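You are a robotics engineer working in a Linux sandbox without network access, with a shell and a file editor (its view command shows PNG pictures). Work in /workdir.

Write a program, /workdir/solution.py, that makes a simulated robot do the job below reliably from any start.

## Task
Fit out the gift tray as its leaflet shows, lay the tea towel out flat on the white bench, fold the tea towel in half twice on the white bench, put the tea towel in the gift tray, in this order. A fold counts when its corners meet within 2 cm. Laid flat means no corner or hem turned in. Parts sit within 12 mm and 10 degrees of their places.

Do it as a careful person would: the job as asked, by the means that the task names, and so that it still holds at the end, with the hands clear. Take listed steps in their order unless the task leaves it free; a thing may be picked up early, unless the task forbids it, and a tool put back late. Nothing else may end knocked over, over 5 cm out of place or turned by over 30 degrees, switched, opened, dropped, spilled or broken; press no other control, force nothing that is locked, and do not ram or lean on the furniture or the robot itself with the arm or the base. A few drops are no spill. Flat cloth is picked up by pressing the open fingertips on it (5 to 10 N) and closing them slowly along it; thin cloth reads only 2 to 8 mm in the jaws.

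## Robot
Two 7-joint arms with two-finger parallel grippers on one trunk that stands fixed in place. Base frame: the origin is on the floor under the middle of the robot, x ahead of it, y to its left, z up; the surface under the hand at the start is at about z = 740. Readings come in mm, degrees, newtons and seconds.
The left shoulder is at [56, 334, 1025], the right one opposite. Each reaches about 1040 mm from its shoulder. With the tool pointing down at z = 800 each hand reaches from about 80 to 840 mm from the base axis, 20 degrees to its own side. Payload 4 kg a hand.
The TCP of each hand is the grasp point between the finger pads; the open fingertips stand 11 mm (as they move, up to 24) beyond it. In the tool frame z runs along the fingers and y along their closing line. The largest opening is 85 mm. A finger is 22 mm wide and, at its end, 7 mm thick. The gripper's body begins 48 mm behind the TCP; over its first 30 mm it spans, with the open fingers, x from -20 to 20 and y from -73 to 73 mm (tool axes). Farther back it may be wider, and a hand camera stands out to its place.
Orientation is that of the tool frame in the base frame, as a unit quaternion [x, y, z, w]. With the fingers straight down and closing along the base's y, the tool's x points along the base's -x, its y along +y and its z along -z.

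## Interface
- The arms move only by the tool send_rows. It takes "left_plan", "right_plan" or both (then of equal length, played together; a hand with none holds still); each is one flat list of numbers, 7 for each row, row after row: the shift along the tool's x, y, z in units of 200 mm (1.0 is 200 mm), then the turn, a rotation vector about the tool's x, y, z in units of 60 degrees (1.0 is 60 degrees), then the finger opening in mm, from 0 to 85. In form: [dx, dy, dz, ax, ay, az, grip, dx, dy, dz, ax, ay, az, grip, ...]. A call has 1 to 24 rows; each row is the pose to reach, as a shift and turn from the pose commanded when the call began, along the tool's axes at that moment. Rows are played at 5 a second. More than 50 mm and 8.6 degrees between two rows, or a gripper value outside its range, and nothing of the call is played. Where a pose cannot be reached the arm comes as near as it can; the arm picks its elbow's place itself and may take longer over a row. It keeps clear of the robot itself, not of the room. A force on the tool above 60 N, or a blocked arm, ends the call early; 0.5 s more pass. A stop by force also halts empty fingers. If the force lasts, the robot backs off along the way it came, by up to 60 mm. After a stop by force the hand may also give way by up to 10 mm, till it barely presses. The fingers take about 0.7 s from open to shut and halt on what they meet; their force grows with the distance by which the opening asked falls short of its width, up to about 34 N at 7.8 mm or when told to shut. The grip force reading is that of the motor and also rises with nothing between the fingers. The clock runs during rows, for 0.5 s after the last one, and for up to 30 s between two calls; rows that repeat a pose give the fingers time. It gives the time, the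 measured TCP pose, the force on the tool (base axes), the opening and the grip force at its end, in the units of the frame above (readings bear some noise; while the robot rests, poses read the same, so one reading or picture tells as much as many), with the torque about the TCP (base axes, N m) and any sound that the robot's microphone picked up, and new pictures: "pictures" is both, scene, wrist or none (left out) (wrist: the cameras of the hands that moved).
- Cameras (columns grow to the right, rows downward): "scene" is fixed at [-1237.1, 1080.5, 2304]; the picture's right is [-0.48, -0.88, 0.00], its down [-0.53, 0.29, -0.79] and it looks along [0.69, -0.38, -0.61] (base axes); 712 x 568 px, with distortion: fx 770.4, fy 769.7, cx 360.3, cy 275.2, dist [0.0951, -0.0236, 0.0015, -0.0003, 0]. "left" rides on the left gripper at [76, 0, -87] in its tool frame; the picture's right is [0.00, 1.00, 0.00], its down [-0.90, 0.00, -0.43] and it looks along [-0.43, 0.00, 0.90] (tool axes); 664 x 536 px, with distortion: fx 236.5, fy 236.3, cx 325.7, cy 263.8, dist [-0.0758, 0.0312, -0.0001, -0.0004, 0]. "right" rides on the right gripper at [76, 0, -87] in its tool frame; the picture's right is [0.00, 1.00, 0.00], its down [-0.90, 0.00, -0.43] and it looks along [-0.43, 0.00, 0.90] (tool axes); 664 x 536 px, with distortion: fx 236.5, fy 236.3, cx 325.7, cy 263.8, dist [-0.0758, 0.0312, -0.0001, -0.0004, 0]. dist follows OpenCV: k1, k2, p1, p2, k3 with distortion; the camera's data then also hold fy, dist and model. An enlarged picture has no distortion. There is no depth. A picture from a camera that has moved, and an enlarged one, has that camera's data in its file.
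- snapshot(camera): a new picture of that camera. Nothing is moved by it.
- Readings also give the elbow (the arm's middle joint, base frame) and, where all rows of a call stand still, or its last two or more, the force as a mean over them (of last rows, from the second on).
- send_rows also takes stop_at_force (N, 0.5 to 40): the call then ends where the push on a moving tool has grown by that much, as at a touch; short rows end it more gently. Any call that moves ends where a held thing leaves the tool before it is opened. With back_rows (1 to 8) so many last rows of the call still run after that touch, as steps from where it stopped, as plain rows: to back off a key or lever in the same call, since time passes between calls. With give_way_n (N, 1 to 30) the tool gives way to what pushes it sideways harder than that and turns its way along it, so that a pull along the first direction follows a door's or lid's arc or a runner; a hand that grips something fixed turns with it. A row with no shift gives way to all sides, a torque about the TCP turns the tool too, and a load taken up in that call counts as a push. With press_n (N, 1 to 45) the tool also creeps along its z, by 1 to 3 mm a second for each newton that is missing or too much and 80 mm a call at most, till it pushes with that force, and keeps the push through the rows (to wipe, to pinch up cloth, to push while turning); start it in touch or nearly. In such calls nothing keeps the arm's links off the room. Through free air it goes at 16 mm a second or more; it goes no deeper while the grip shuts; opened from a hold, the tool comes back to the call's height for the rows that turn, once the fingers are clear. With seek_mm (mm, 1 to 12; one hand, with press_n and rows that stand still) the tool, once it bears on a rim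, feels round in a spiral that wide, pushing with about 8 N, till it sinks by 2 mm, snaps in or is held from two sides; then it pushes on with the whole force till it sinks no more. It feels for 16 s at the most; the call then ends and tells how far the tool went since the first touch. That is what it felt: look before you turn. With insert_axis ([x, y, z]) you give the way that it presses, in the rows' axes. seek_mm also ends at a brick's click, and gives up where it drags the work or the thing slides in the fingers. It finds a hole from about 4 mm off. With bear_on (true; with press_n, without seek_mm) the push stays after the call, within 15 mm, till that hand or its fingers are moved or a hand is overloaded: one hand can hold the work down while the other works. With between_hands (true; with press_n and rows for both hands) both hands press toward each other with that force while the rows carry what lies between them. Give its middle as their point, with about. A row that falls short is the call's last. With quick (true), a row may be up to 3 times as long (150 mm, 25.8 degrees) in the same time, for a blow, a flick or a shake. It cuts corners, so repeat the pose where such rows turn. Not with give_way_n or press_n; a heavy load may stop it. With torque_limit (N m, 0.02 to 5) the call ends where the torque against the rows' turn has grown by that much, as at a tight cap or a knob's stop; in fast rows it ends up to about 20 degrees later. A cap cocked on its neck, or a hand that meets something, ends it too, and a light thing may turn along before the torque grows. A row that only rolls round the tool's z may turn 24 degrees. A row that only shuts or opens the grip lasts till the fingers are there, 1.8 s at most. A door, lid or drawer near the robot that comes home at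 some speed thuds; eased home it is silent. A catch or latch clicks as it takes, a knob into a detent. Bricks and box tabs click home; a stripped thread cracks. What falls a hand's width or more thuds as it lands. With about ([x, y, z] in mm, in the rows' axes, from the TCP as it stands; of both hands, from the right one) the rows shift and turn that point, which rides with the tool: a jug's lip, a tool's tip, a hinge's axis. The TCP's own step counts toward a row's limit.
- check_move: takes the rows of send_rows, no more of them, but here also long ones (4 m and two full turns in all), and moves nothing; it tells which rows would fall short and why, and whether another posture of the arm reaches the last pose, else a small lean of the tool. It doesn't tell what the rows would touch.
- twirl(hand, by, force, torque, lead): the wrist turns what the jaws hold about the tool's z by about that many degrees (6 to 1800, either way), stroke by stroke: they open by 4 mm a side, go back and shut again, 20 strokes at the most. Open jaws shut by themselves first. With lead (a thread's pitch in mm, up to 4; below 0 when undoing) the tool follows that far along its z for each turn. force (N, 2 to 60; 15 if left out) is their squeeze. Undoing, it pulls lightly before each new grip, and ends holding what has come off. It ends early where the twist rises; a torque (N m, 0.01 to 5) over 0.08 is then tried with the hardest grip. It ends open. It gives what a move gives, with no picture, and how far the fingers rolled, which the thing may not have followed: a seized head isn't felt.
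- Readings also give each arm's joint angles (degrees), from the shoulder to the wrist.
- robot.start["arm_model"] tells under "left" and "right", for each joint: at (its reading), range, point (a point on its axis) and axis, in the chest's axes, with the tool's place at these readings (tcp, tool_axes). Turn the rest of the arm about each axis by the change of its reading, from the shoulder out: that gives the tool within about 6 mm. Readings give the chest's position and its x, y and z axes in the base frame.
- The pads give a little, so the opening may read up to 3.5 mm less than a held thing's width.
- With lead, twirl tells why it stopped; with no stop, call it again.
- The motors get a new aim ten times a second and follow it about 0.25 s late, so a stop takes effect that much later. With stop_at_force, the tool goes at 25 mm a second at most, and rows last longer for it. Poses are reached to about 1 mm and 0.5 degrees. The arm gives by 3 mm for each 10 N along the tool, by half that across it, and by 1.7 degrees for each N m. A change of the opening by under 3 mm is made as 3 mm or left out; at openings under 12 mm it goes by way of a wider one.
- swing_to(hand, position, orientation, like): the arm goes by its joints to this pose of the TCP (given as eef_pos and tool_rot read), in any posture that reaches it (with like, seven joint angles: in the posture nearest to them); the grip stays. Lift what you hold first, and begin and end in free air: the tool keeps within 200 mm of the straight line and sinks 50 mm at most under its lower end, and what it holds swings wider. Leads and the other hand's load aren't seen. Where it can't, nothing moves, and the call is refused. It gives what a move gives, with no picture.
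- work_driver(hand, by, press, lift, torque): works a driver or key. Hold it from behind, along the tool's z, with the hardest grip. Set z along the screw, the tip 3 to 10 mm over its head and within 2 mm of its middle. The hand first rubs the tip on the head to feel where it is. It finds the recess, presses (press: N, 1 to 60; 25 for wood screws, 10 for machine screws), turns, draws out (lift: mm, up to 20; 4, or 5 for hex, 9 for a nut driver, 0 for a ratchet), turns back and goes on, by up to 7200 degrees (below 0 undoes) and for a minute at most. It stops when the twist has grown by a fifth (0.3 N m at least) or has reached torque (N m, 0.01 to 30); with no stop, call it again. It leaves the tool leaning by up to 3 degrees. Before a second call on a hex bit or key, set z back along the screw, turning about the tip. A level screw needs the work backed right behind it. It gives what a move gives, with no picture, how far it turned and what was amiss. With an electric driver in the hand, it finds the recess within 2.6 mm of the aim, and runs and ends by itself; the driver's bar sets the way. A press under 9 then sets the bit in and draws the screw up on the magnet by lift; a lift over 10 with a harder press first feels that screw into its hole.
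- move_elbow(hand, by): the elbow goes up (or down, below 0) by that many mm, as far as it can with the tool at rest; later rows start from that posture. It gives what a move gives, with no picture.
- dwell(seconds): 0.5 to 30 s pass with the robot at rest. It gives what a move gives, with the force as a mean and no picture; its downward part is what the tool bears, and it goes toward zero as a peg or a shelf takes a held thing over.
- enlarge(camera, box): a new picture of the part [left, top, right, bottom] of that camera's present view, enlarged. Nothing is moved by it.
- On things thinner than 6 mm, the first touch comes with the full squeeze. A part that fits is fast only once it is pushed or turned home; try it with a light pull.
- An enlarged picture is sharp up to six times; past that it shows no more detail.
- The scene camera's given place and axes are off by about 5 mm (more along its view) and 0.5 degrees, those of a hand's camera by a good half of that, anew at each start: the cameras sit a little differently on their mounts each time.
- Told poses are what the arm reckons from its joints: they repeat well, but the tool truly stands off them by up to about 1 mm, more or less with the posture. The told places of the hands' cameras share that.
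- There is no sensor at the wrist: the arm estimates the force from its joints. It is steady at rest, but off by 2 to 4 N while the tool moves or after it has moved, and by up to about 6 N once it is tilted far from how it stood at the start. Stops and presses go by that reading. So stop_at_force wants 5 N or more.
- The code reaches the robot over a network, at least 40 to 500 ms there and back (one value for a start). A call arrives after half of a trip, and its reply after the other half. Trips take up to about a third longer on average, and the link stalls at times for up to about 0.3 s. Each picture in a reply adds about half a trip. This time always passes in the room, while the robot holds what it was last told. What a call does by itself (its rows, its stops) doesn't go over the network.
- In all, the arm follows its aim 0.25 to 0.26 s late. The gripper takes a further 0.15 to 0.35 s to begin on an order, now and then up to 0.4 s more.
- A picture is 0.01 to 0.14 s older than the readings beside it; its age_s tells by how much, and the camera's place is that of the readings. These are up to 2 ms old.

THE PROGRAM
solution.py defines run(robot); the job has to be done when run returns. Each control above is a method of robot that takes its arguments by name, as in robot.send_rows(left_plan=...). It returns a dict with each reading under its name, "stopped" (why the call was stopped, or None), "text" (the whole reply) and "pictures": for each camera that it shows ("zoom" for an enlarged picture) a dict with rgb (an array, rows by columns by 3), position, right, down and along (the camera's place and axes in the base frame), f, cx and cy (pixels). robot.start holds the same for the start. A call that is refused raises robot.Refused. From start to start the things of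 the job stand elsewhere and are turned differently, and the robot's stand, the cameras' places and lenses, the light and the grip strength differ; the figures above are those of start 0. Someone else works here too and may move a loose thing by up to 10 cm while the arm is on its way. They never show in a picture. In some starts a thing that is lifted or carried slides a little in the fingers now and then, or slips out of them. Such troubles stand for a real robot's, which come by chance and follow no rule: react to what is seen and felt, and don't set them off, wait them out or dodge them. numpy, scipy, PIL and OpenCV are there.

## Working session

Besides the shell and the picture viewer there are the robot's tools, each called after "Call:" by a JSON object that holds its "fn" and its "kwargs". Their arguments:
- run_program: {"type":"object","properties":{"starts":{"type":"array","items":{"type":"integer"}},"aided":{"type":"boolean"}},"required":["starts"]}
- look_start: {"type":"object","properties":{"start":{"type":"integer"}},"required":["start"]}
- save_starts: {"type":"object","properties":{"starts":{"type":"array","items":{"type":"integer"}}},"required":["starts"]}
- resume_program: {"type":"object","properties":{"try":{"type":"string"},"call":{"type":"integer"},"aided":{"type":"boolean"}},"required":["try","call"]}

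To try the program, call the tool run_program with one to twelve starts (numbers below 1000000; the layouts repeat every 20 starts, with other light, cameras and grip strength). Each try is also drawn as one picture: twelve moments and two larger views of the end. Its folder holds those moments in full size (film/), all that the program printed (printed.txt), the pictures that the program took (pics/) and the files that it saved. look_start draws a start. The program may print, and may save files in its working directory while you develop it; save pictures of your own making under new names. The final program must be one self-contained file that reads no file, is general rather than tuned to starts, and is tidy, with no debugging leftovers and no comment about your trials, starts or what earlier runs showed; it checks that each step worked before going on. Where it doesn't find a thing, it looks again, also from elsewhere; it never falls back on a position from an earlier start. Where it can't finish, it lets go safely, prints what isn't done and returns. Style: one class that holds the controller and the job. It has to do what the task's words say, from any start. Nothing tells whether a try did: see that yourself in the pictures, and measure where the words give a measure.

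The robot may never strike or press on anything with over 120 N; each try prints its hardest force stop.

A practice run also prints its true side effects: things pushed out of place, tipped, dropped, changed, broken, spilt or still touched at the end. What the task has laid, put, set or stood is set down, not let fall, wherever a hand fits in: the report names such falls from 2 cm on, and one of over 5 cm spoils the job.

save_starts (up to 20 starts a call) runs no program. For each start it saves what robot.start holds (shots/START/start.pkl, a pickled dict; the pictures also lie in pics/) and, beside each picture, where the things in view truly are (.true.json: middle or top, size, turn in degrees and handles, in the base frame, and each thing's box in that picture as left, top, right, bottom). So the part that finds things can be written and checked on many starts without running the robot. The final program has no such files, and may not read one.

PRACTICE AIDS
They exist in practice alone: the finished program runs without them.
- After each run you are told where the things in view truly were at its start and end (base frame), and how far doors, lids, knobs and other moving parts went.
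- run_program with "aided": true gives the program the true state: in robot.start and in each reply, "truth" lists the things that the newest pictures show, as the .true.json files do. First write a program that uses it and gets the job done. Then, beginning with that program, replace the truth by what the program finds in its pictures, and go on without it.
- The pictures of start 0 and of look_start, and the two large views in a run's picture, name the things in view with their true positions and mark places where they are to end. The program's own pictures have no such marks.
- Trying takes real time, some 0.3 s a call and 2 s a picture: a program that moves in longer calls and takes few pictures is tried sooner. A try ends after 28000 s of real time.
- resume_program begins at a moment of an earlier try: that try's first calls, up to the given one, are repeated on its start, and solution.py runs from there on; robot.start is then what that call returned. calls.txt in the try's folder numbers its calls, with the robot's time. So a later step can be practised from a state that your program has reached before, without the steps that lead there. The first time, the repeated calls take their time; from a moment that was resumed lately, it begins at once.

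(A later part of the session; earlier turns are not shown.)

```bash
cd /workdir; cat dev/p/0head.py
```

```text
"""Fits out the gift tray, then spreads the tea towel, folds it twice and lays it in the tray.

Lengths are in mm and angles in degrees, in the robot's base frame.
"""
import re

import cv2
import numpy as np
from scipy import ndimage
from scipy.optimize import least_squares
from scipy.spatial import cKDTree
from scipy.spatial.transform import Rotation

UP = np.array([0.0, 0.0, 1.0])
HANDS = ('left', 'right')
SIDE, OTHER = {'left': 1, 'right': -1}, {'left': 'right', 'right': 'left'}
SHOULDER = {'left': np.array([60.0, 330.0, 1025.0]), 'right': np.array([60.0, -330.0, 1025.0])}
UPPER_ARM, FOREARM, HAND = 421.0, 314.0, 310.0
TIP = 23.5
CAMERA = np.array([76.0, 0.0, -87.0])
# Parts of a hand camera's view; the fingers hide what lies under row 290.
VIEW, WIDE, CLOSE, BROAD = (160, 0, 500, 290), (180, 0, 664, 290), (190, 20, 470, 290), (120, 0, 532, 290)

BENCH = 740.0
TRAY, TRAY_FLOOR, RIM, SLOT = 264.0, 744.0, 770.0, 70.0
DIVIDER, PART_HEIGHT, BOX_WIDTH, PART_TOP = 263.0, 42.0, 50.0, 787.0
# The leaflet's boxes in its order: length, place along the narrow bay, and where the bay has room to lower it.
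BOXES = {'pink': (110.0, 76.0, (55.0, 102.5)), 'blue': (75.0, -17.5, (-40.0, 102.5)), 'yellow': (65.0, -92.0, (-90.0, 104.0))}
BOX_ROW, BOX_GRIP = 104.5, 33.0
TOWEL, DOUBLED, FOLDED, STRIPE = (313.0, 433.0), (313.0, 216.0), (215.0, 160.0), 18.0
# For each hand: where the towel hangs from it, the other hand's bearing and joints when it reaches for the towel,
# and how far aside that hand looks from, so as to have the bare wall behind the towel.
HANGING = {'left': ((550, 300), 55, (55, 30, 0, 130, 0, -70, 0), (145, 60)),
           'right': ((520, 200), -65, (-90, 62, -65, 113, -35, 58, 125), (55, -55))}
EYE, HIGHEST = 1005.0, 1525.0
FACING = {'left': 120.0, 'right': 270.0}
STEPS = ('fit out the gift tray', 'lay the tea towel out flat', 'fold it in half twice', 'put it in the gift tray')
PATIENCE = 6000.0  # seconds, after which nothing is begun anew
# Warmth and greenness against the white bench.
HUE = {'pink': (0.03, -0.11), 'blue': (-0.22, -0.02), 'yellow': (0.24, 0.075)}


class Stuck(Exception):
    """A step can't be finished."""


def vec(*parts):
    return np.hstack(parts).astype(float)


def unit(v):
    return np.asarray(v, float) / max(np.linalg.norm(v), 1e-9)


def heading(degrees):
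    return vec(np.cos(np.radians(degrees)), np.sin(np.radians(degrees)))


def bearing(v):
    return np.degrees(np.arctan2(v[1], v[0]))


def wrapped(angle, middle=0.0, period=360.0):
    return middle + (angle - middle + period / 2) % period - period / 2


def turned(vector):
    return Rotation.from_rotvec(vector, degrees=True).as_matrix()


def downward(yaw, lean=0.0, roll=0.0):
    """Tool axes for fingers pointing down; lean tips them about their closing line, roll along it."""
    return Rotation.from_euler('ZYX', [yaw, 180 - lean, roll], degrees=True).as_matrix()


def pose(tip, yaw, lean=0.0, roll=0.0):
    """Tool pose that puts the shut fingertips at tip."""
    axes = downward(yaw, lean, roll)
    return vec(tip) - TIP * axes[:, 2], axes


def camera_pose(place, z, yaw):
    return vec(place, z) - downward(yaw) @ CAMERA, downward(yaw)


def level(at, way, back=0.0):
    """Pose with the fingers level and the camera above them, that far short of at."""
    return at - back * vec(heading(way), 0), downward(180 + way, -90)


PARKED = {'left': pose((350, 680, 1050), 180), 'right': pose((420, -340, 1000), 180)}


def posture(hand, at, axes):
    """Where wrist and elbow are, from the shoulder, with the elbow as high as it goes."""
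    wrist = at - HAND * axes[:, 2] - SHOULDER[hand]
    line, span = unit(wrist), np.clip(np.linalg.norm(wrist), 200, 730)
    foot = (UPPER_ARM ** 2 - FOREARM ** 2 + span ** 2) / (2 * span)
    return wrist, foot * line + np.sqrt(UPPER_ARM ** 2 - foot ** 2) * unit(UP - line[2] * line)


def strain(hand, at, axes, reach=685):
    """How far a pose lies outside of what the arm reaches at ease with its elbow up; 0 inside."""
    wrist, elbow = posture(hand, at, axes)
    span, bend = np.linalg.norm(wrist), np.degrees(np.arccos(np.clip(unit(wrist - elbow) @ axes[:, 2], -1, 1)))
    cramp = max(0, 70 - elbow[:2] @ unit(wrist[:2])) / 3 + max(0, 175 - np.linalg.norm((wrist + SHOULDER[hand] - SHOULDER[OTHER[hand]])[:2]))
    return abs(span - np.clip(span, 285, reach)) + cramp + 2 * max(0, bend - 104)


def twist(hand, at, axes):
    """How far the wrist is turned from the middle of its range."""
    return wrapped(bearing((axes[0, 0] - axes[1, 1], axes[1, 0] + axes[0, 1])) - bearing(at - SHOULDER[hand]))


def turn_between(hand, start, goal):
    """The turn about the vertical, the way round that the wrist can go, and the tilt left over in the tool's axes."""
    yaw = np.subtract(*[bearing(at - SHOULDER[hand]) + twist(hand, at, axes) for at, axes, _ in (goal, start)])
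    yaw = wrapped(yaw) if abs(wrapped(yaw)) < 45 else yaw
    return yaw, Rotation.from_matrix(start[1].T @ turned(-yaw * UP) @ goal[1]).as_rotvec(degrees=True)


def eased(hand, at, axes, pivot=None, free=lambda at, axes: True):
    """The pose tilted about the fingertips or a pivot, to or from the shoulder, by as little as arm and room need."""
    pivot = at + TIP * axes[:, 2] if pivot is None else pivot
    hinge = vec(heading(bearing(at - SHOULDER[hand]) - 90), 0)
    tried = []
    for tilt in sorted(range(-50, 71), key=abs):
        tilted = pivot + turned(tilt * hinge) @ (at - pivot), turned(tilt * hinge) @ axes
        tried.append((strain(hand, *tilted) + 15 * (not free(*tilted)), tilted))
        if not tried[-1][0]:
            break
    return min(tried, key=lambda entry: entry[0])[1]


def reaching(hand, tip, yaw):
    return eased(hand, *pose(tip, yaw))


def hull(opening):
    """The hand's outermost points in the tool's frame: fingertips, knuckles, body and camera."""
    rings = ((0, 11, opening / 2 + 7, 21), (0, 14, opening / 2 + 24, -22), (0, 20, opening / 2 + 38, -48), (76, 22, 26, -72))
    return np.array([(middle + i * x, j * y, z) for middle, x, y, z in rings for i in (-1, 1) for j in (-1, 1)])


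def lift(points, z):
    return np.concatenate([points, np.broadcast_to(z, points.shape[:-1])[..., None]], -1)


def raster(centre, half, step):
    """Places on a grid round centre, x along the rows and y along the columns."""
    lines = [c + np.arange(-h, h + 1e-6, step) for c, h in zip(centre, np.broadcast_to(half, 2))]
    return np.stack(np.meshgrid(*lines, indexing='ij'), -1)


def project(pic, points):
    rays = points - pic['position']
    depth = np.maximum(rays @ pic['along'], 1e-3)
    x, y = rays @ pic['right'] / depth, rays @ pic['down'] / depth
    if 'dist' in pic:
        k1, k2, p1, p2, k3 = pic['dist']
        r2 = np.minimum(x * x + y * y, 4.0)
        scale = 1 + k1 * r2 + k2 * r2 ** 2 + k3 * r2 ** 3
        x, y = x * scale + 2 * p1 * x * y + p2 * (r2 + 2 * x * x), y * scale + p1 * (r2 + 2 * y * y) + 2 * p2 * x * y
    return np.stack([pic['f'] * x + pic['cx'], pic.get('fy', pic['f']) * y + pic['cy']], -1)


def sample(pic, places, z):
    """The picture's colours at a 2-D array of places; nan where they are out of view or behind the fingers."""
    uv = project(pic, lift(places, z)).astype(np.float32)
    rgb = cv2.remap(pic['rgb'].astype(np.float32), uv[..., 0], uv[..., 1], cv2.INTER_LINEAR)
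    rows, columns = pic['rgb'].shape[:2]
    fingers = VIEW[3] if 'dist' in pic else rows - 1
    rgb[(uv < 0).any(-1) | (uv[..., 0] > columns - 1) | (uv[..., 1] > fingers)] = np.nan
    return rgb


def tints(pic, places, z, blur=0):
    """Warmth, greenness and lightness, as log ratios to the bench."""
    rgb = sample(pic, places, z)
    logs, clipped = np.log(rgb + 4) - pic['white'], rgb > 252
    least = np.where(clipped, logs, -np.inf).max(-1, keepdims=True)
    sound = np.where(clipped, -np.inf, logs).max(-1, keepdims=True)
    logs = np.where(clipped, np.maximum(logs, np.where(np.isfinite(sound), sound, least)), logs)
    tint = np.float32(logs @ np.array([[1, -0.5, 1 / 3], [0, 1, 1 / 3], [-1, -0.5, 1 / 3]]))
    return cv2.GaussianBlur(tint, (0, 0), blur) if blur else tint


def bench_colour(pic):
    """The logarithms of the commonest bright colour in a wide view."""
    rgb = cv2.GaussianBlur(sample(pic, raster(pic['position'][:2], 450, 4), BENCH), (0, 0), 0.8).reshape(-1, 3)
    rgb = rgb[np.isfinite(rgb[:, 0])]
    level = np.percentile(rgb.mean(1), 70)
    logs = np.log(rgb[(rgb.mean(1) > 0.72 * level) & (rgb.max(1) <= max(250, np.percentile(rgb.max(1), 40)))] + 4)
    hues = logs - logs.mean(1, keepdims=True)
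    white = np.median(hues, 0)
    for radius in (0.045, 0.03, 0.018, 0.018):
        away = np.linalg.norm(hues - white, axis=1)
        white = np.median(hues[away <= max(radius, away.min())], 0)
    return white + np.log(level + 4)


def likeness(tint, name, spread):
    hue = vec(HUE[name])
    depth = np.clip(tint[..., :2] @ hue / (hue @ hue), 1, 1.5)
    away = np.linalg.norm(tint[..., :2] - depth[..., None] * hue, axis=-1) / spread
    return np.nan_to_num(np.exp(-away ** 2) * (tint[..., 2] > -0.8))


def beige(tint):
    return np.nan_to_num(np.clip((tint[..., 0] - 0.035) / 0.06, 0, 1) * (tint[..., 1] > -0.03) * (tint[..., 2] > -0.9))


def purple(tint):
    return (tint[..., 1] < -0.16) & (tint[..., 0] < 0.0)


def green(tint):
    return (tint[..., 1] > 0.17) & (tint[..., 0] < 0.25) & (tint[..., 2] > -1.1)


def best_rectangle(score, places, size, angles, rim, gap):
    """The rectangle with the most score just inside its outline and the least outside: contrast, centre, angle."""
    step = places[1, 0, 0] - places[0, 0, 0]
    around = raster((0, 0), step * np.ceil((np.hypot(*size) / 2 + rim + gap) / step), step)
    best = (-1.0, None, None)
    for angle in angles:
        out = np.maximum(np.abs(around @ heading(angle)) - size[0] / 2, np.abs(around @ heading(angle + 90)) - size[1] / 2)
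        inner, outer = (out <= 0) & (out > -rim), (out > gap) & (out <= gap + rim)
        match = cv2.filter2D(np.float32(score), -1, np.float32(inner / inner.sum() - outer / outer.sum()),
                             borderType=cv2.BORDER_CONSTANT)
        index = np.unravel_index(np.argmax(match), match.shape)
        if match[index] > best[0]:
            best = (float(match[index]), places[index], float(angle))
    return best


def outline(pic, centre, angle, size, z, span, pieces, strength):
    """Rows of x, y and side: where the colour's slope is strongest across each piece of a rectangle's sides."""
    found = []
    across = np.arange(-span - 2, span + 2.01, 0.25)
    for side in range(4):
        out, along = heading(angle + 90 * side), heading(angle + 90 * side + 90)
        middle = centre + out * size[side % 2] / 2
        cuts = np.linspace(-1, 1, pieces + 1) * (size[1 - side % 2] / 2 - span - 2)
        for a, b in zip(cuts, cuts[1:]):
            places = middle + np.linspace(a, b, 40)[:, None, None] * along + across[:, None] * out
            slope = ndimage.gaussian_filter1d(np.median(tints(pic, places, z), 0), 3, axis=0, order=1)[8:-8]
            if np.isfinite(slope).all() and strength(slope).max() > 1:
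                found.append((*(middle + (a + b) / 2 * along + across[8 + np.argmax(strength(slope))] * out), side))
    return np.array(found).reshape(-1, 3)


def misfit(points, sides, angle, size):
    """How far points, given from a rectangle's centre, lie outside their sides."""
    sides = sides.astype(int)
    out = np.array([heading(angle + 90 * side) for side in range(4)])[sides]
    return (points * out).sum(1) - np.asarray(size)[sides % 2] / 2


def corrected(pic, fix):
    """The picture with its camera shifted and turned along its own axes."""
    frame = np.column_stack([pic['right'], pic['down'], pic['along']])
    right, down, along = (frame @ turned(fix[3:])).T
    return dict(pic, position=pic['position'] + frame @ fix[:3], right=right, down=down, along=along)


def fit_rim(pic, centre, angle, whole):
    """Fits the inner edge of the tray's rim, all of it or only round the wide bay: centre, angle, edge points."""
    start = vec(centre, angle)
    for span in (16, 7, 3):
        points = outline(pic, centre, angle, (TRAY, TRAY), RIM, span, 6,
                         lambda slope: -slope[:, 0] * slope[:, 2].clip(0) / 4e-5)
        if not whole:
            points = points[(points[:, :2] - centre) @ heading(angle + 90) < SLOT - 15]

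        def errors(x):
            return vec(misfit(points[:, :2] - x[:2], points[:, 2], x[2], (x[3], x[3])), (x[:3] - start) / 50,
                       (x[3] - TRAY) * (0.02 if whole else 2))
        fit = least_squares(errors, vec(centre, angle, TRAY), loss='cauchy')
        centre, angle = fit.x[:2], fit.x[2]
    return centre, angle, points[np.abs(fit.fun[:-4]) < 1.5]


def calibrate(pics, centre, angle):
    """The camera's error on its mount, from views of the tray's rim at several turns of the hand."""
    rays = []
    for pic in pics:
        centre, angle, points = fit_rim(pic, centre, angle, True)
        frame = np.column_stack([pic['right'], pic['down'], pic['along']])
        rays.append(((lift(points[:, :2], RIM) - pic['position']) @ frame, points[:, 2]))

    def errors(x):
        parts = [x[:3] / 6, x[3:6] / 0.6]
        for pic, (local, sides) in zip(pics, rays):
            true = corrected(pic, x[:6])
            ways = local @ np.array([true['right'], true['down'], true['along']])
            hits = true['position'] + ways * (RIM - true['position'][2]) / ways[:, 2:]
            parts.append(misfit(hits[:, :2] - x[6:8], sides, x[8], (TRAY, TRAY)))
        return np.concatenate(parts)
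    fit = least_squares(errors, vec(np.zeros(6), centre, angle), loss='soft_l1')
    return fit.x[:6], fit.x[6:8], fit.x[8], np.sum(np.abs(fit.fun[6:]) < 1)


def spot_box(pic, colour, places, z, allowed=True):
    tint = tints(pic, places, z, 0.6)
    reach = int(8 / (places[1, 0, 0] - places[0, 0, 0])) | 1
    score = ndimage.grey_closing(likeness(tint, colour, 0.085), reach) * allowed
    return best_rectangle(score, places, (BOXES[colour][0], BOX_WIDTH), range(0, 180, 6), 10, 2)


def face_plane(pics, centre, aside):
    """The plane in which places round centre look alike in two views, as its height and slopes, and how alike."""
    def details(plane, blur):
        images = [sample(pic, centre + aside, plane[0] + aside @ plane[1:] / 50)[..., 1] for pic in pics]
        fine = [np.nan_to_num(ndimage.gaussian_laplace(np.log(image + 4.0), blur)).ravel() * blur ** 2 for image in images]
        return [detail / np.sqrt(detail @ detail + 2e-4 * detail.size) for detail in fine]
    plane = max((vec(z, 0, 0) for z in range(770, 842, 3)), key=lambda plane: np.dot(*details(plane, 4)))
    for blur in (5, 3, 1.7):
        plane += least_squares(lambda x: np.subtract(*details(plane + x - 1, blur)), np.ones(3), diff_step=0.3, max_nfev=12).x - 1
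    return plane / (1, 50, 50), np.dot(*details(plane, 1.7))


def fit_box(pics, colour, centre, angle):
    """A box's upper face in two views: its middle, its axes, whether it is the printed lid and how plainly it shows."""
    size, flat = vec(BOXES[colour][0], BOX_WIDTH), (heading(angle), heading(angle + 90))
    plane, match = face_plane(pics, centre, raster((0, 0), 0.42 * size, 0.7) @ flat)
    printed = max(np.nanstd(tints(pic, centre + raster((0, 0), (18, 8), 0.7) @ flat, plane[0])[..., 2]) for pic in pics) > 0.15
    if not printed:
        plane, size = vec(np.clip(plane[0], 783, 800) if match > 0.6 else 791, 0, 0), size - (0, 5)
    normal = unit(vec(-plane[1:], 1))
    along = unit(np.cross(vec(flat[1], 0), normal))
    axes, local = np.column_stack([along, np.cross(normal, along), normal]), raster((0, 0), (85, 55), 1)
    points = vec(centre, plane[0]) + local @ axes[:, :2].T
    scores = [ndimage.grey_closing(likeness(tints(pic, points[..., :2], points[..., 2], 0.6), colour, 0.085), 9) for pic in pics]
    contrast, shift, turn = best_rectangle(np.minimum(*scores), local, size, np.arange(-12, 13, 1.5), 6, 0)
    return vec(centre, plane[0]) + axes[:, :2] @ shift, axes @ turned(turn * UP), printed, contrast


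def fit_divider(pic, centre, angle, z=PART_TOP):
    """Fits the divider, seen from above with its top at that height: centre, angle, length and width."""
    along, across = heading(angle), heading(angle + 90)
    s, t = np.arange(-175, 175, 0.5), np.arange(-40, 40.1, 0.25)
    card = purple(tints(pic, centre + s[:, None, None] * along + t[:, None] * across, z))
    labels, count = ndimage.label(ndimage.binary_closing(card, np.ones((9, 1))))
    if not count:
        return centre, angle, 0.0, 0.0
    blob = labels == 1 + np.argmax([rows.stop - rows.start for rows, _ in ndimage.find_objects(labels)])
    width = np.median(blob.sum(1)[blob.any(1)]) / 4
    rows = np.flatnonzero(blob.sum(1) / 4 > (width > 20) * width / 2)
    middles = blob[rows] @ t / blob[rows].sum(1)
    offset, slope = least_squares(lambda x: x[0] + x[1] * s[rows] - middles, (0, 0), loss='cauchy', f_scale=0.5).x
    middle = (s[rows[0]] + s[rows[-1]]) / 2
    return centre + middle * along + (offset + slope * middle) * across, angle + np.degrees(slope), np.ptp(s[rows]), width


def straight_edge(slope):
    """Strength of every straight line across the columns, by its slant and its row in the middle column."""
    slants = np.arange(-0.4, 0.401, 0.01)
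    rows, columns = np.indices(slope.shape)
    return slants, np.array([ndimage.map_coordinates(slope, (rows + slant * (columns - columns.mean()), columns), order=1).mean(1)
                             for slant in slants])


def towel_in(pic, places, allowed, z=BENCH + 3, warmest=0.25):
    """The places that the towel covers, the pieces of its stripes, longest first, and the middles of its butterflies."""
    tint = tints(pic, places, z, 0.8)
    cream, dyed = tint[..., 0] + 0.7 * tint[..., 1], purple(tint) | green(tint)
    # Highlights lose their colour, the bench's cast included.
    peak = np.nan_to_num(np.exp(pic['white'].max() + tint[..., 2] + tint[..., 0] / 2))
    least = 0.04 + np.clip((peak - 215) / 35, 0, 1) * (min(0, np.percentile(cream[peak > np.percentile(peak, 94)], 25)) - 0.012)
    cloth = ((cream > least) & (cream < warmest) & (tint[..., 2] > -0.8) | dyed) & allowed
    cloth = ndimage.binary_opening(ndimage.binary_fill_holes(ndimage.binary_closing(cloth, iterations=3)), np.ones((4, 4)))
    labels, count = ndimage.label(cloth)
    printed = np.bincount(labels[dyed], minlength=count + 1)[1:]
    if printed.max(initial=0) < 100:
        return np.empty((0, 2)), [], []
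    cloth = labels == 1 + np.argmax(np.bincount(labels.ravel())[1:] * (printed >= 100))
    stripes = purple(tint) & cloth
    leaves = ndimage.distance_transform_edt(stripes) > 5
    labels, count = ndimage.label(ndimage.binary_dilation(stripes & ~ndimage.binary_dilation(leaves, iterations=6), iterations=3))
    pieces = [places[(labels == k + 1) & stripes] for k in range(count)]
    labels, _ = ndimage.label(dyed & cloth)
    marks = [places[labels == k].mean(0) for k in np.unique(labels[ndimage.distance_transform_edt(labels) > 5])]
    return places[cloth], sorted(pieces, key=extent, reverse=True), marks


def hanging_tip(pic, place, way, leftmost):
    """Where the hanging towel's lowest point shows on the upright plane through place; None if it hangs too high."""
    aside, z = np.moveaxis(raster((leftmost / 2 - 70, EYE + 38), (leftmost / 2 + 70, 34), 1), -1, 0)
    places = place + aside[..., None] * heading(way + 90)
    tint = tints(pic, places, z, 1.2)
    cream = tint[..., 0] + 0.7 * tint[..., 1]
    labels, _ = ndimage.label(ndimage.binary_opening((cream > np.nanpercentile(cream, 30) + 0.07) | purple(tint) | green(tint), np.ones((2, 2))))
    cloth = np.isin(labels, labels[labels[:, -1] > 0, -1])
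    if cloth.sum() < 60:
        return None
    lowest = z[cloth].min()
    lobes, _ = ndimage.label(cloth & (z < lowest + 10))
    return vec(places[lobes == lobes[cloth & (z == lowest)][0]].mean(0), lowest)


def crossing(eyes, points):
    """Where the lines of sight from the eyes through the points meet."""
    across = [np.eye(3) - np.outer(*[unit(point - eye)] * 2) for eye, point in zip(eyes, points)]
    return np.linalg.solve(sum(across), sum(matrix @ eye for matrix, eye in zip(across, eyes)))


def ends(points):
    """The two points that lie farthest apart, the one with the greater y first."""
    hull = cv2.convexHull(np.float32(points))[:, 0]
    pair = np.unravel_index(np.argmax(np.linalg.norm(hull[:, None] - hull, axis=-1)), (len(hull), len(hull)))
    return sorted(hull[list(pair)].astype(float), key=lambda point: -point[1])


def extent(points):
    return np.linalg.norm(np.subtract(*ends(points)))


def near(points, place, radius):
    return points[np.linalg.norm(points - place, axis=1) < radius]


def stripe_corner(cloth, stripe, end, body=None):
    """The corner at a stripe's end, with the bearings from it along the stripe and across the towel."""
    centre = near(stripe, end, 45).mean(0)
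    along = bearing(centre - near(stripe, end, 14).mean(0))
    body = near(cloth, centre, 70).mean(0) - centre if body is None else body
    across = along + 90 * np.sign(heading(along + 90) @ body + 1e-6)
    return centre + (end - centre) @ heading(along) * heading(along) - STRIPE * heading(across), along, across


def hem_corners(cloth, stripe):
    """The corners at both ends of a stripe that runs from left to right, and whether the towel lies beyond it."""
    left, right = ends(stripe)
    out = heading(bearing(left - right) - 90)
    aside = (near(cloth, (left + right) / 2, 150) - left) @ out
    beyond = np.sum(aside > 30) > np.sum(aside < -30)
    return {hand: stripe_corner(cloth, stripe, end, out if beyond else -out) for hand, end in zip(HANDS, (left, right))}, beyond


def outermost(cloth, stripes, way):
    """The corner that sticks out farthest at that bearing, with the bearings of its hems."""
    point = cloth[np.argmax(cloth @ heading(way))]
    for stripe in stripes:
        for end in ends(stripe):
            if extent(stripe) > 30 and np.linalg.norm(end - point) < 32:
                corner = stripe_corner(cloth, stripe, end)
                if np.linalg.norm(corner[0] - point) < 16:
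                    return corner
    inward = bearing(near(cloth, point, 55).mean(0) - point)
    return point, inward - 45, inward + 45


def tips(cloth, stripes):
    """The corners of the towel's outline, the sharpest first."""
    return sorted((outermost(cloth, stripes, way) for way in range(0, 360, 20)), key=lambda corner: len(near(cloth, corner[0], 60)))


def corner_gap(cloth, stripe):
    """How far the cloth falls short of a corner of that long hem."""
    return max(np.linalg.norm(cloth - point, axis=1).min() for point, _, _ in hem_corners(cloth, stripe)[0].values())


def flaw(cloth, stripe):
    """By how much a long hem falls short, in its length or at a corner, of lying out straight."""
    return max(TOWEL[1] - extent(stripe) - 4, corner_gap(cloth, stripe))


def narrowing(hems):
    """By how much the stripes' left and right ends lie closer together than on a flat towel."""
    return TOWEL[0] - 2 * STRIPE - np.linalg.norm(np.subtract(*map(ends, hems)), axis=1)


def lies_square(hems):
    """Whether the two stripes lie along the bench, the one squarely behind the other."""
    (a, b), (c, d) = map(ends, hems)
    return narrowing(hems).max() < 35 and abs(np.linalg.norm(a - d) - np.linalg.norm(b - c)) < 30 and abs(bearing(a - b) - 90) < 10


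def followed(points, marks, moved):
    """Where points of the towel's left half are now, going by the six butterflies nearest to its left hem."""
    if min(len(marks), len(moved)) >= 6:
        old, new = (np.array(sorted(group, key=lambda mark: -mark[1])[:6]) @ (1, 1j) for group in (marks, moved))
        new = new[np.abs((old - old.mean())[:, None] - (new - new.mean())).argmin(1)]
        turn = np.exp(1j * np.angle(np.vdot(old - old.mean(), new - new.mean())))
        if np.abs(turn * (old - old.mean()) - new + new.mean()).max() < 12:
            now = turn * (points @ (1, 1j) - old.mean()) + new.mean()
            return np.stack([now.real, now.imag], -1)
    raise Stuck("the tea towel's upper half doesn't lie flat")


def oblong(cloth):
    """The least rectangle round the cloth: middle, size along x and y, turn, and the widest gap at its corners."""
    turn = wrapped(cv2.minAreaRect(np.float32(cloth))[2], 0, 90)
    axes = np.array([heading(turn), heading(turn + 90)])
    local = cloth @ axes.T
    low, high = np.percentile(local, (0.3, 99.7), axis=0)
    gap = max(np.linalg.norm(local - (x, y), axis=1).min() for x in (low[0], high[0]) for y in (low[1], high[1]))
    return (low + high) / 2 @ axes, high - low, turn, gap


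def quarter(cloth, stripes):
    """Of the twice folded towel: the top layer's corner, the bearing of its long hem, and the way from it to the corner
    of the layers below, along that hem and across it."""
    long = [stripe for stripe in stripes if extent(stripe) > 185]
    if not long:
        raise Stuck("the folded tea towel's top layer doesn't lie flat")
    stripe = min(long, key=lambda stripe: stripe[:, 1].mean())
    end = max(ends(stripe), key=lambda point: point[0])
    way = bearing(near(stripe, end, 20).mean(0) - near(stripe, end, 90).mean(0))
    middle = near(stripe, end, 30).mean(0)
    corner = middle + (end - middle) @ heading(way) * heading(way) + STRIPE * heading(way + 90)
    along, across = (cloth - corner) @ heading(way), (cloth - corner) @ heading(way + 90)
    jut = np.percentile(across[(along > -45) & (along < -8)], 99.5)
    below = along[(across > 3) & (along > -60)] if jut > 8 else along[(across > -48) & (across < -10)]
    return corner, way, vec(np.percentile(below, 99), jut)
```

```bash
cd /workdir; cat dev/p/1move.py dev/p/2tray.py
```

```text
class GiftJob:
    """Controls the two arms and does the job."""

    def __init__(self, robot):
        self.robot = robot
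        self.at, self.axes, self.white, self.yaw = {}, {}, {}, {}
        self.read(robot.start)
        self.grip = {hand: min(85.0, self.width(hand)) for hand in HANDS}
        self.fix = {hand: np.zeros(6) for hand in HANDS}
        self.tray, self.skew, self.room_made, self.groove = None, 0.0, False, 0.4
        self.done, self.leeway = 0, 15.0
        self.edge = self.side = self.board = self.foot = self.span = self.stance = None

    # Moving

    def read(self, reply):
        self.reply = reply
        for hand in HANDS:
            self.at[hand] = vec(reply[hand + '_eef_pos'])
            self.axes[hand] = Rotation.from_quat(reply[hand + '_tool_rot']).as_matrix()
        return reply

    def tip(self, hand):
        return self.at[hand] + TIP * self.axes[hand][:, 2]

    def width(self, hand):
        return self.reply[hand + '_grip_width']

    def holding(self, hand):
        return self.grip[hand] in (0, BOX_GRIP) and self.width(hand) > self.grip[hand] + 0.8

    def shifted(self, hand, shift, grip=None):
        return self.at[hand] + shift, self.axes[hand], self.grip[hand] if grip is None else grip

    def play(self, paths, **options):
        """Sends rows of (position, axes, opening) for each hand; tells whether all of them were played."""
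        count = max(len(path) for path in paths.values())
        paths = {hand: list(path) + [path[-1]] * (count - len(path)) for hand, path in paths.items()}
        first = 0
        while first < count:
            plans, last, held = {}, min(first + 24, count), list(filter(self.holding, paths))
            for hand, path in paths.items():
                rows, back = [], self.axes[hand].T
                for at, axes, grip in path[first:last]:
                    turn = Rotation.from_matrix(back @ axes).as_rotvec(degrees=True)
                    rows += [*(back @ (at - self.at[hand]) / 200), *(turn / 60), grip]
                    self.grip[hand] = grip
                plans[hand + '_plan'] = [float(value) for value in rows]
            stopped = self.read(self.robot.send_rows(pictures='none', **plans, **options))['stopped']
            if stopped:
                # Cloth that settles between the fingers ends a call too, though it is still held.
                if 'left the tool' not in stopped or not all(map(self.holding, held)):
                    return False
                row = re.search(r'row (\d+)', stopped)
                first = first + int(row[1]) - 1 if row else last
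                continue
            if 'press_n' not in options and any(np.linalg.norm(self.at[hand] - path[last - 1][0]) > 12 for hand, path in paths.items()):
                return False
            first = last
        return True

    def move(self, ways, step=42.0, rest=0, **options):
        """Moves the hands together along straight lines through their (position, axes[, opening]) waypoints."""
        highest = SHOULDER['right'][2] + posture('right', self.at['right'], self.axes['right'])[1][2]
        if 'right' in ways and self.axes['right'][2, 2] < -0.7 and self.reply['right_elbow'][2] < highest - 45:
            self.read(self.robot.move_elbow(hand='right', by=float(highest - self.reply['right_elbow'][2])))
        paths = {hand: [] for hand in ways}
        now = {hand: self.shifted(hand, 0) for hand in ways}
        for k in range(max(len(way) for way in ways.values())):
            goal = {hand: (*way[min(k, len(way) - 1)], now[hand][2])[:3] for hand, way in ways.items()}
            turns = {hand: turn_between(hand, now[hand], goal[hand]) for hand in ways}
            count = 1 + int(max(max(np.linalg.norm(goal[hand][0] - now[hand][0]) / step,
                                    (abs(yaw) + np.linalg.norm(tilt)) / 7.5) for hand, (yaw, tilt) in turns.items()))
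            for hand, (yaw, tilt) in turns.items():
                at, axes, _ = now[hand]
                paths[hand] += [(at + s * (goal[hand][0] - at), turned(s * yaw * UP) @ axes @ turned(s * tilt), goal[hand][2])
                                for s in np.linspace(0, 1, count + 1)[1:]]
            now = goal
        return self.play({hand: path + path[-1:] * rest for hand, path in paths.items()}, **options)

    def go(self, hand, *waypoints, **options):
        return self.move({hand: waypoints}, **options)

    def swing(self, hand, at, axes, like=None):
        """Goes to a pose by the joints, into the posture like that or else the one with the elbow up."""
        if like is None:
            like = vec(SIDE[hand] * -bearing(at - SHOULDER[hand]), 20, 0, 90, 0, 70, SIDE[hand] * -twist(hand, at, axes))
            like += vec(-25, 5, -40, 10, 15, 0, -15) * (hand == 'left')
        try:
            self.read(self.robot.swing_to(hand=hand, position=at.tolist(), like=vec(like).tolist(),
                                          orientation=Rotation.from_matrix(axes).as_quat().tolist()))
        except self.robot.Refused:
            return self.go(hand, (at, axes))
        return np.linalg.norm(self.at[hand] - at) < 8

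    def travel(self, hand, at, axes, rise):
        """Rises and goes with open fingers to a pose in free air; puts right an arm that has got into a twist."""
        way = [self.shifted(hand, UP * max(0, rise - self.tip(hand)[2]))]
        if self.reply[hand + '_joint angles'][5] < 0 and self.axes[hand][2, 2] < -0.7:
            self.go(hand, way.pop(), (PARKED[hand][0], self.axes[hand], 85))
            self.swing(hand, *PARKED[hand])
        arrived = self.go(hand, *way, (at, axes, 85), rest=1)
        joints = self.reply[hand + '_joint angles']
        if at[2] > 900 and not (arrived and abs(joints[0]) < 110 and joints[1] > 5 and -100 < joints[2] < 25 + 45 * (hand == 'right')):
            self.swing(hand, at, axes)

    def park(self, hand):
        if np.linalg.norm(self.at[hand] - PARKED[hand][0]) > 10:
            self.travel(hand, *PARKED[hand], 900)

    def let_go(self, hand, opening):
        back = -35 * self.axes[hand][:, 2]
        self.go(hand, *[self.shifted(hand, shift, opening) for shift in (0, 0, 0, back, back + 45 * UP)])

    # Looking

    def picture(self, hand, box=None):
        reply = self.robot.enlarge(camera=hand, box=list(box)) if box else self.robot.snapshot(camera=hand)
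        pic = corrected(reply['pictures']['zoom' if box else hand], self.fix[hand])
        if hand not in self.white:
            self.white[hand] = bench_colour(pic)
        return dict(pic, white=self.white[hand])

    def view(self, place, z, yaw=180, box=None, hand='left'):
        """Takes a picture with that hand's camera above place."""
        self.travel(hand, *eased(hand, *camera_pose(place, z, yaw), vec(place, BENCH)), min(z - 110, 890))
        return self.picture(hand, box)

    # The tray and its parts

    def in_tray(self, x, y, z):
        return vec(self.tray + x * heading(self.skew) + y * heading(self.skew + 90), z)

    def survey(self):
        """Finds the tray, and with it the errors of the hands' cameras."""
        self.move({hand: [self.shifted(hand, vec(min(0, 430 - self.at[hand][0]), 0, max(0, 1080 - self.at[hand][2])))]
                   for hand in HANDS})
        self.swing('right', *PARKED['right'])
        self.swing('left', *camera_pose((480, 150), 1200, 180))
        self.search_tray()
        self.park('left')
        self.view(self.tray + (60, 0), 1130, hand='right')
        for hand in ('right', 'left'):
            views = [self.view(self.tray - 35 * heading(yaw), 1075, yaw, VIEW, hand) for yaw in (270, 180, 90)]
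            fix, centre, angle, count = calibrate(views, self.tray, self.skew)
            if count > 45:
                self.fix[hand], self.tray, self.skew = fix, centre, angle
            if hand == 'right':
                self.park(hand)

    def search_tray(self):
        for place in ((480, 60), (520, -120), (450, 300)):
            pic, places = self.view(place, 1200), raster((450, place[1] - 50), (300, 450), 4)
            contrast, centre, angle = best_rectangle(beige(tints(pic, places, RIM - 4, 0.6)), places,
                                                     (TRAY + 6, TRAY + 6), range(-40, 45, 5), 24, 2)
            if contrast > 0.5:
                self.tray, self.skew = centre, angle
                return
        raise Stuck("the gift tray wasn't found")

    def rim_seen(self, pic):
        """Measures the tray anew; tells whether it is in the picture."""
        centre, angle, points = fit_rim(pic, self.tray, self.skew, False)
        seen = np.bincount(points[:, 2].astype(int) % 2, minlength=2).min() > 2
        if seen:
            self.tray, self.skew = centre, angle
        return seen

    def view_tray(self):
        for yaw in (180, 150, 210):
            pic = self.view(self.in_tray(30, 40, 0)[:2], 1075, yaw + self.skew, VIEW)
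            if self.rim_seen(pic):
                return pic
            self.search_tray()
        raise Stuck("the gift tray's rim can't be measured")

    def overviews(self):
        """Wide pictures of the bench, the parts' side first, each with the places in it that a hand can get at."""
        for dx, dy in ((90, 680), (40, 250), (10, 560), (40, 800), (60, 0)):
            place = self.tray + (dx, dy)
            places = raster((self.tray[0] + 50, place[1]), (270, 390), 3)
            yield self.view(place, 1200), places, self.clear_of_leaflet(places)

    def clear_of_leaflet(self, places):
        x, y = np.moveaxis(places - self.tray, -1, 0)
        return (x < 90) | (y > 640) | (np.maximum(np.abs(x), np.abs(y)) < TRAY / 2 + 10)

    def carry(self, hand, z, x, y):
        """Lifts the hand's load to z and takes it over that place of the tray; tells whether it is still held."""
        here, goal = self.tip(hand), self.in_tray(x, y, z)
        way = [self.shifted(hand, UP * 25), self.shifted(hand, UP * (z - here[2]))] * int(here[2] < z)
        if here[1] > goal[1] + 300:
            way.append(pose((max(goal[0], 420), here[1] - 100, z), 180 + self.skew))
            way.append(pose((max(goal[0], 420), goal[1] + 200, z), 180 + self.skew))
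        return self.go(hand, *way, pose(goal, 180 + self.skew), rest=1) and self.holding(hand)

    def take(self, hand, top, axes, depth, opening, widths):
        """Grips the thing whose top has that middle; tells whether something within those widths is in the fingers."""
        grasp = top + (depth - TIP) * axes[:, 2]
        self.go(hand, (grasp - 45 * axes[:, 2], axes, opening), rest=2)
        if self.go(hand, (grasp, axes), step=15, rest=1, stop_at_force=12):
            self.play({hand: [self.shifted(hand, 0, BOX_GRIP * (widths[0] > BOX_GRIP))] * 3})
            if widths[0] < self.width(hand) < widths[1]:
                return True
        self.let_go(hand, opening)
        return False

    def find_divider(self):
        """The middle of the divider's top, its bearing, and whether it stands."""
        for pic, places, allowed in self.overviews():
            contrast, centre, angle = max((best_rectangle(purple(tints(pic, places, z, 0.6)) & allowed, places, size, range(-90, 90, 3), 10, 10)
                                           for z, size in ((PART_TOP - 7, (255, 8)), (BENCH + 8, (255, 36)))), key=lambda fit: fit[0])
            z = PART_TOP
            for _ in range(3 * (contrast > 0.45)):
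                pic = self.view(centre - 35 * heading(180 + angle), 1075, 180 + angle, VIEW)
                guess, (centre, angle, length, width) = centre, fit_divider(pic, centre, angle, z)
                if abs(length - DIVIDER) < 10 and np.linalg.norm(centre - guess) < 15 and (width < 20 or z < PART_TOP):
                    return vec(centre, z), wrapped(angle, 0, 180), width < 20
                if width > 20:
                    z = np.clip(pic['position'][2] - (pic['position'][2] - z) * DIVIDER / length, BENCH + 3, PART_TOP - 1)
        raise Stuck("the divider wasn't found")

    def raise_divider(self, top, angle):
        """Picks up the fallen divider by its edges and passes it to the right hand; tells whether that holds it."""
        aside = (top[:2] - self.tray) @ heading(self.skew + 90)
        off_wall = aside - np.sign(aside) * TRAY / 2
        if abs(off_wall) < 42:
            drag = (np.sign(off_wall) * 48 - off_wall) * heading(self.skew + 90)
            self.stroke({'left': (*pose(top, 180 + angle), 0)}, {'left': drag})
            return False
        place = top[:2] - 80 * heading(angle)
        self.go('left', (*pose(vec(place, top[2] + 30), 180 + angle), 54), rest=2)
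        self.go('left', pose(vec(place, top[2] + 2), 180 + angle), step=12, stop_at_force=12)
        self.play({'left': [self.shifted('left', 0, opening) for opening in [54] * 6 + [49, 44, BOX_GRIP, BOX_GRIP]]}, press_n=7)
        passed, inset = False, np.clip(top[2] + 2 - self.tip('left')[2], 4, 18)
        if self.holding('left') and self.carry('left', 880, -60, 135):
            self.go('left', pose(self.in_tray(-60, 135, 900), 180 + self.skew, 0, -45), rest=1)
            along, across, normal = self.axes['left'].T
            axes = np.column_stack([along, normal, -across])
            top = self.tip('left') - inset * normal + 105 * along + PART_HEIGHT / 2 * across
            self.go('right', (top + 160 * across, axes))
            passed = self.holding('left') and self.take('right', top, axes, 17, 26, (0.8, 5.5))
        if self.holding('left') and not passed:
            self.park('right')
            self.set_aside(0)
        self.let_go('left', 56)
        self.park('left')
        return passed

    def is_down(self, x, y):
        """Feels with a light press whether the part at that place of the tray is all the way down."""
        self.go('left', (*pose(self.in_tray(x, y, PART_TOP + 40), 180 + self.skew), 0), rest=2)
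        self.go('left', pose(self.in_tray(x, y, PART_TOP + 1), 180 + self.skew), step=12, stop_at_force=12)
        down = self.tip('left')[2] < PART_TOP + 4
        self.go('left', self.shifted('left', 40 * UP))
        return down

    def divider_shows(self, pic):
        slot = self.in_tray(0, SLOT, 0)[:2]
        centre, angle, length, width = fit_divider(pic, slot, self.skew)
        return length > 230 and width < 20 and abs((centre - slot) @ heading(self.skew + 90)) < 6 and abs(angle - self.skew) < 3

    def seat_divider(self, hand, offset):
        """Presses the divider, held that far from its middle, down lightly and jiggles it into its slots."""
        yaw = 180 + self.skew
        middle, k = self.in_tray(offset, SLOT, 800), np.arange(10)
        self.go(hand, pose(middle, yaw), rest=2)
        self.play({hand: [self.shifted(hand, 0)] * 6}, press_n=6)
        for size in (1, 1.7, 2.4, 3, 3, 4, 5, 6):
            if self.tip(hand)[2] < 775 or self.width(hand) < 1:
                break
            k += 10
            waves = size * np.sin(2 * np.pi * k[:, None] / (10, 6, 14))
            self.play({hand: [(vec(middle[:2] + wave[:2], self.at[hand][2]), downward(yaw + 0.3 * wave[2]), 0) for wave in waves]}, press_n=6)
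        self.play({hand: [self.shifted(hand, 0)] * 4}, press_n=10)

    def fit_in_divider(self):
        for offset in (0, 0, 0, 20, -20, 0, 45, -45, 0, 0):
            top, angle, stands = self.find_divider()
            hand, offset = ('left', offset) if stands else ('right', 25)
            if (self.take(hand, top + vec(offset * heading(angle), 0), downward(180 + angle), 17, 13, (0.8, 5.5)) if stands
                    else self.raise_divider(top, angle)):
                if self.carry(hand, 850, offset, SLOT):
                    self.rim_seen(self.picture(hand, WIDE))
                    self.seat_divider(hand, offset)
                self.let_go(hand, 16)
            self.park('right')
            if self.divider_shows(self.view_tray()) and self.is_down(-100, SLOT) and self.is_down(100, SLOT):
                return
        raise Stuck("the divider isn't in its slots")

    def measure_box(self, colour, centre, angle):
        """Looks closely at a box from both sides: the middle and axes of its upper face, and whether that is its lid."""
        pics = []
        for aside in (35, -35):
            yaw, places = wrapped(angle, 180, 180), raster(centre, 130, 2)
            pics.append(self.view(centre + aside * heading(yaw + 90), 960, yaw, CLOSE))
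            contrast, centre, angle = spot_box(pics[-1], colour, places, PART_TOP, self.clear_of_leaflet(places))
            if contrast < 0.25:
                return None
        *face, contrast = fit_box(pics, colour, centre, angle)
        return face if contrast > 0.3 and face[1][2, 2] > 0.7 else None

    def find_box(self, colour):
        for pic, places, allowed in self.overviews():
            contrast, centre, angle = spot_box(pic, colour, places, PART_TOP, allowed)
            face = contrast > 0.22 and self.measure_box(colour, centre, angle)
            if face:
                return face
        raise Stuck(f"the {colour} box wasn't found")

    def box_shows(self, pic, colour):
        goal = self.in_tray(BOXES[colour][1], BOX_ROW, 0)[:2]
        contrast, centre, _ = spot_box(pic, colour, raster(goal, 90, 2), PART_TOP)
        return contrast > 0.2 and np.linalg.norm(centre - goal) < 10

    def set_aside(self, roll):
        """Sets the left hand's load down in the tray's wide bay; rolled far enough, a box topples onto another face."""
        self.go('left', pose(self.in_tray(0, -68, 835), 180 + self.skew, 0, roll), rest=1)
        self.go('left', pose(self.in_tray(0, -68, TRAY_FLOOR), 180 + self.skew, 0, roll), step=12, stop_at_force=12)

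    def lower_box(self, colour):
        """Lowers the held box where the bay has most room for it and slides it to its place."""
        _, place, entry = BOXES[colour]
        yaw = 180 + self.skew
        for dx, dy in ((0, 0), (-4, -1), (4, -1), (0, -3), (-8, 0), (8, 0)):
            self.go('left', pose(self.in_tray(entry[0] + dx, entry[1] + dy, 828), yaw), rest=1)
            if not self.holding('left'):
                return
            if self.go('left', pose(self.in_tray(entry[0] + dx, entry[1] + dy, 788), yaw), step=12, stop_at_force=12):
                self.go('left', pose(self.in_tray(entry[0] + dx, BOX_ROW, 788), yaw), pose(self.in_tray(place, BOX_ROW, 788), yaw), step=10)
                return
            self.go('left', self.shifted('left', UP * (830 - self.tip('left')[2])))
        self.set_aside(0)

    def push_box(self, colour, middle):
        """Pushes a box that stands in the narrow bay along it to its place."""
        length, place, _ = BOXES[colour]
        off = (middle - self.in_tray(place, BOX_ROW, 0))[:2] @ heading(self.skew)
        end, yaw = place + np.sign(off) * (length / 2 + 11), 180 + self.skew
        start = self.in_tray(end + off + 8 * np.sign(off), BOX_ROW, RIM + 4)
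        self.go('left', (*pose(start + 40 * UP, yaw), 0), rest=2)
        if self.go('left', pose(start, yaw), step=12, stop_at_force=12):
            self.go('left', pose(self.in_tray(end, BOX_ROW, RIM + 4), yaw), step=8, stop_at_force=12)
        self.let_go('left', 0)

    def fit_in_box(self, colour):
        for _ in range(12):
            middle, face, printed = self.find_box(colour)
            yaw = wrapped(bearing(face[:, 0]), 180, 180)
            lean, roll = np.degrees(np.arcsin(face[:2, 2] @ np.transpose([-heading(yaw), heading(yaw + 90)])))
            axes = min((downward(yaw, share * lean, share * roll * (abs(roll) > 12)) for share in (1, 0.5, 0)),
                       key=lambda axes: strain('left', middle - 55 * axes[:, 2], axes, 700))
            in_bay = np.linalg.norm((middle - self.in_tray(0, BOX_ROW, 0))[:2] / (150, 30)) < 1
            depth = np.clip(middle[2] - PART_TOP - 1, 6, 13) if in_bay else 13
            if in_bay and printed and middle[2] < PART_TOP + 5:
                self.push_box(colour, middle)
            elif not self.take('left', middle, axes, depth, 62, (46 if printed else 38, 53)):
                continue
            elif not printed:
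                if self.carry('left', 855, 0, -68):
                    self.set_aside(-58)
                self.let_go('left', self.width('left') + 8)
                continue
            else:
                if self.carry('left', 850, *BOXES[colour][2]):
                    self.rim_seen(self.picture('left', WIDE))
                    self.lower_box(colour)
                self.let_go('left', 56)
            if self.box_shows(self.view_tray(), colour) and self.is_down(BOXES[colour][1], BOX_ROW):
                return
        raise Stuck(f"the {colour} box isn't at its place")
```

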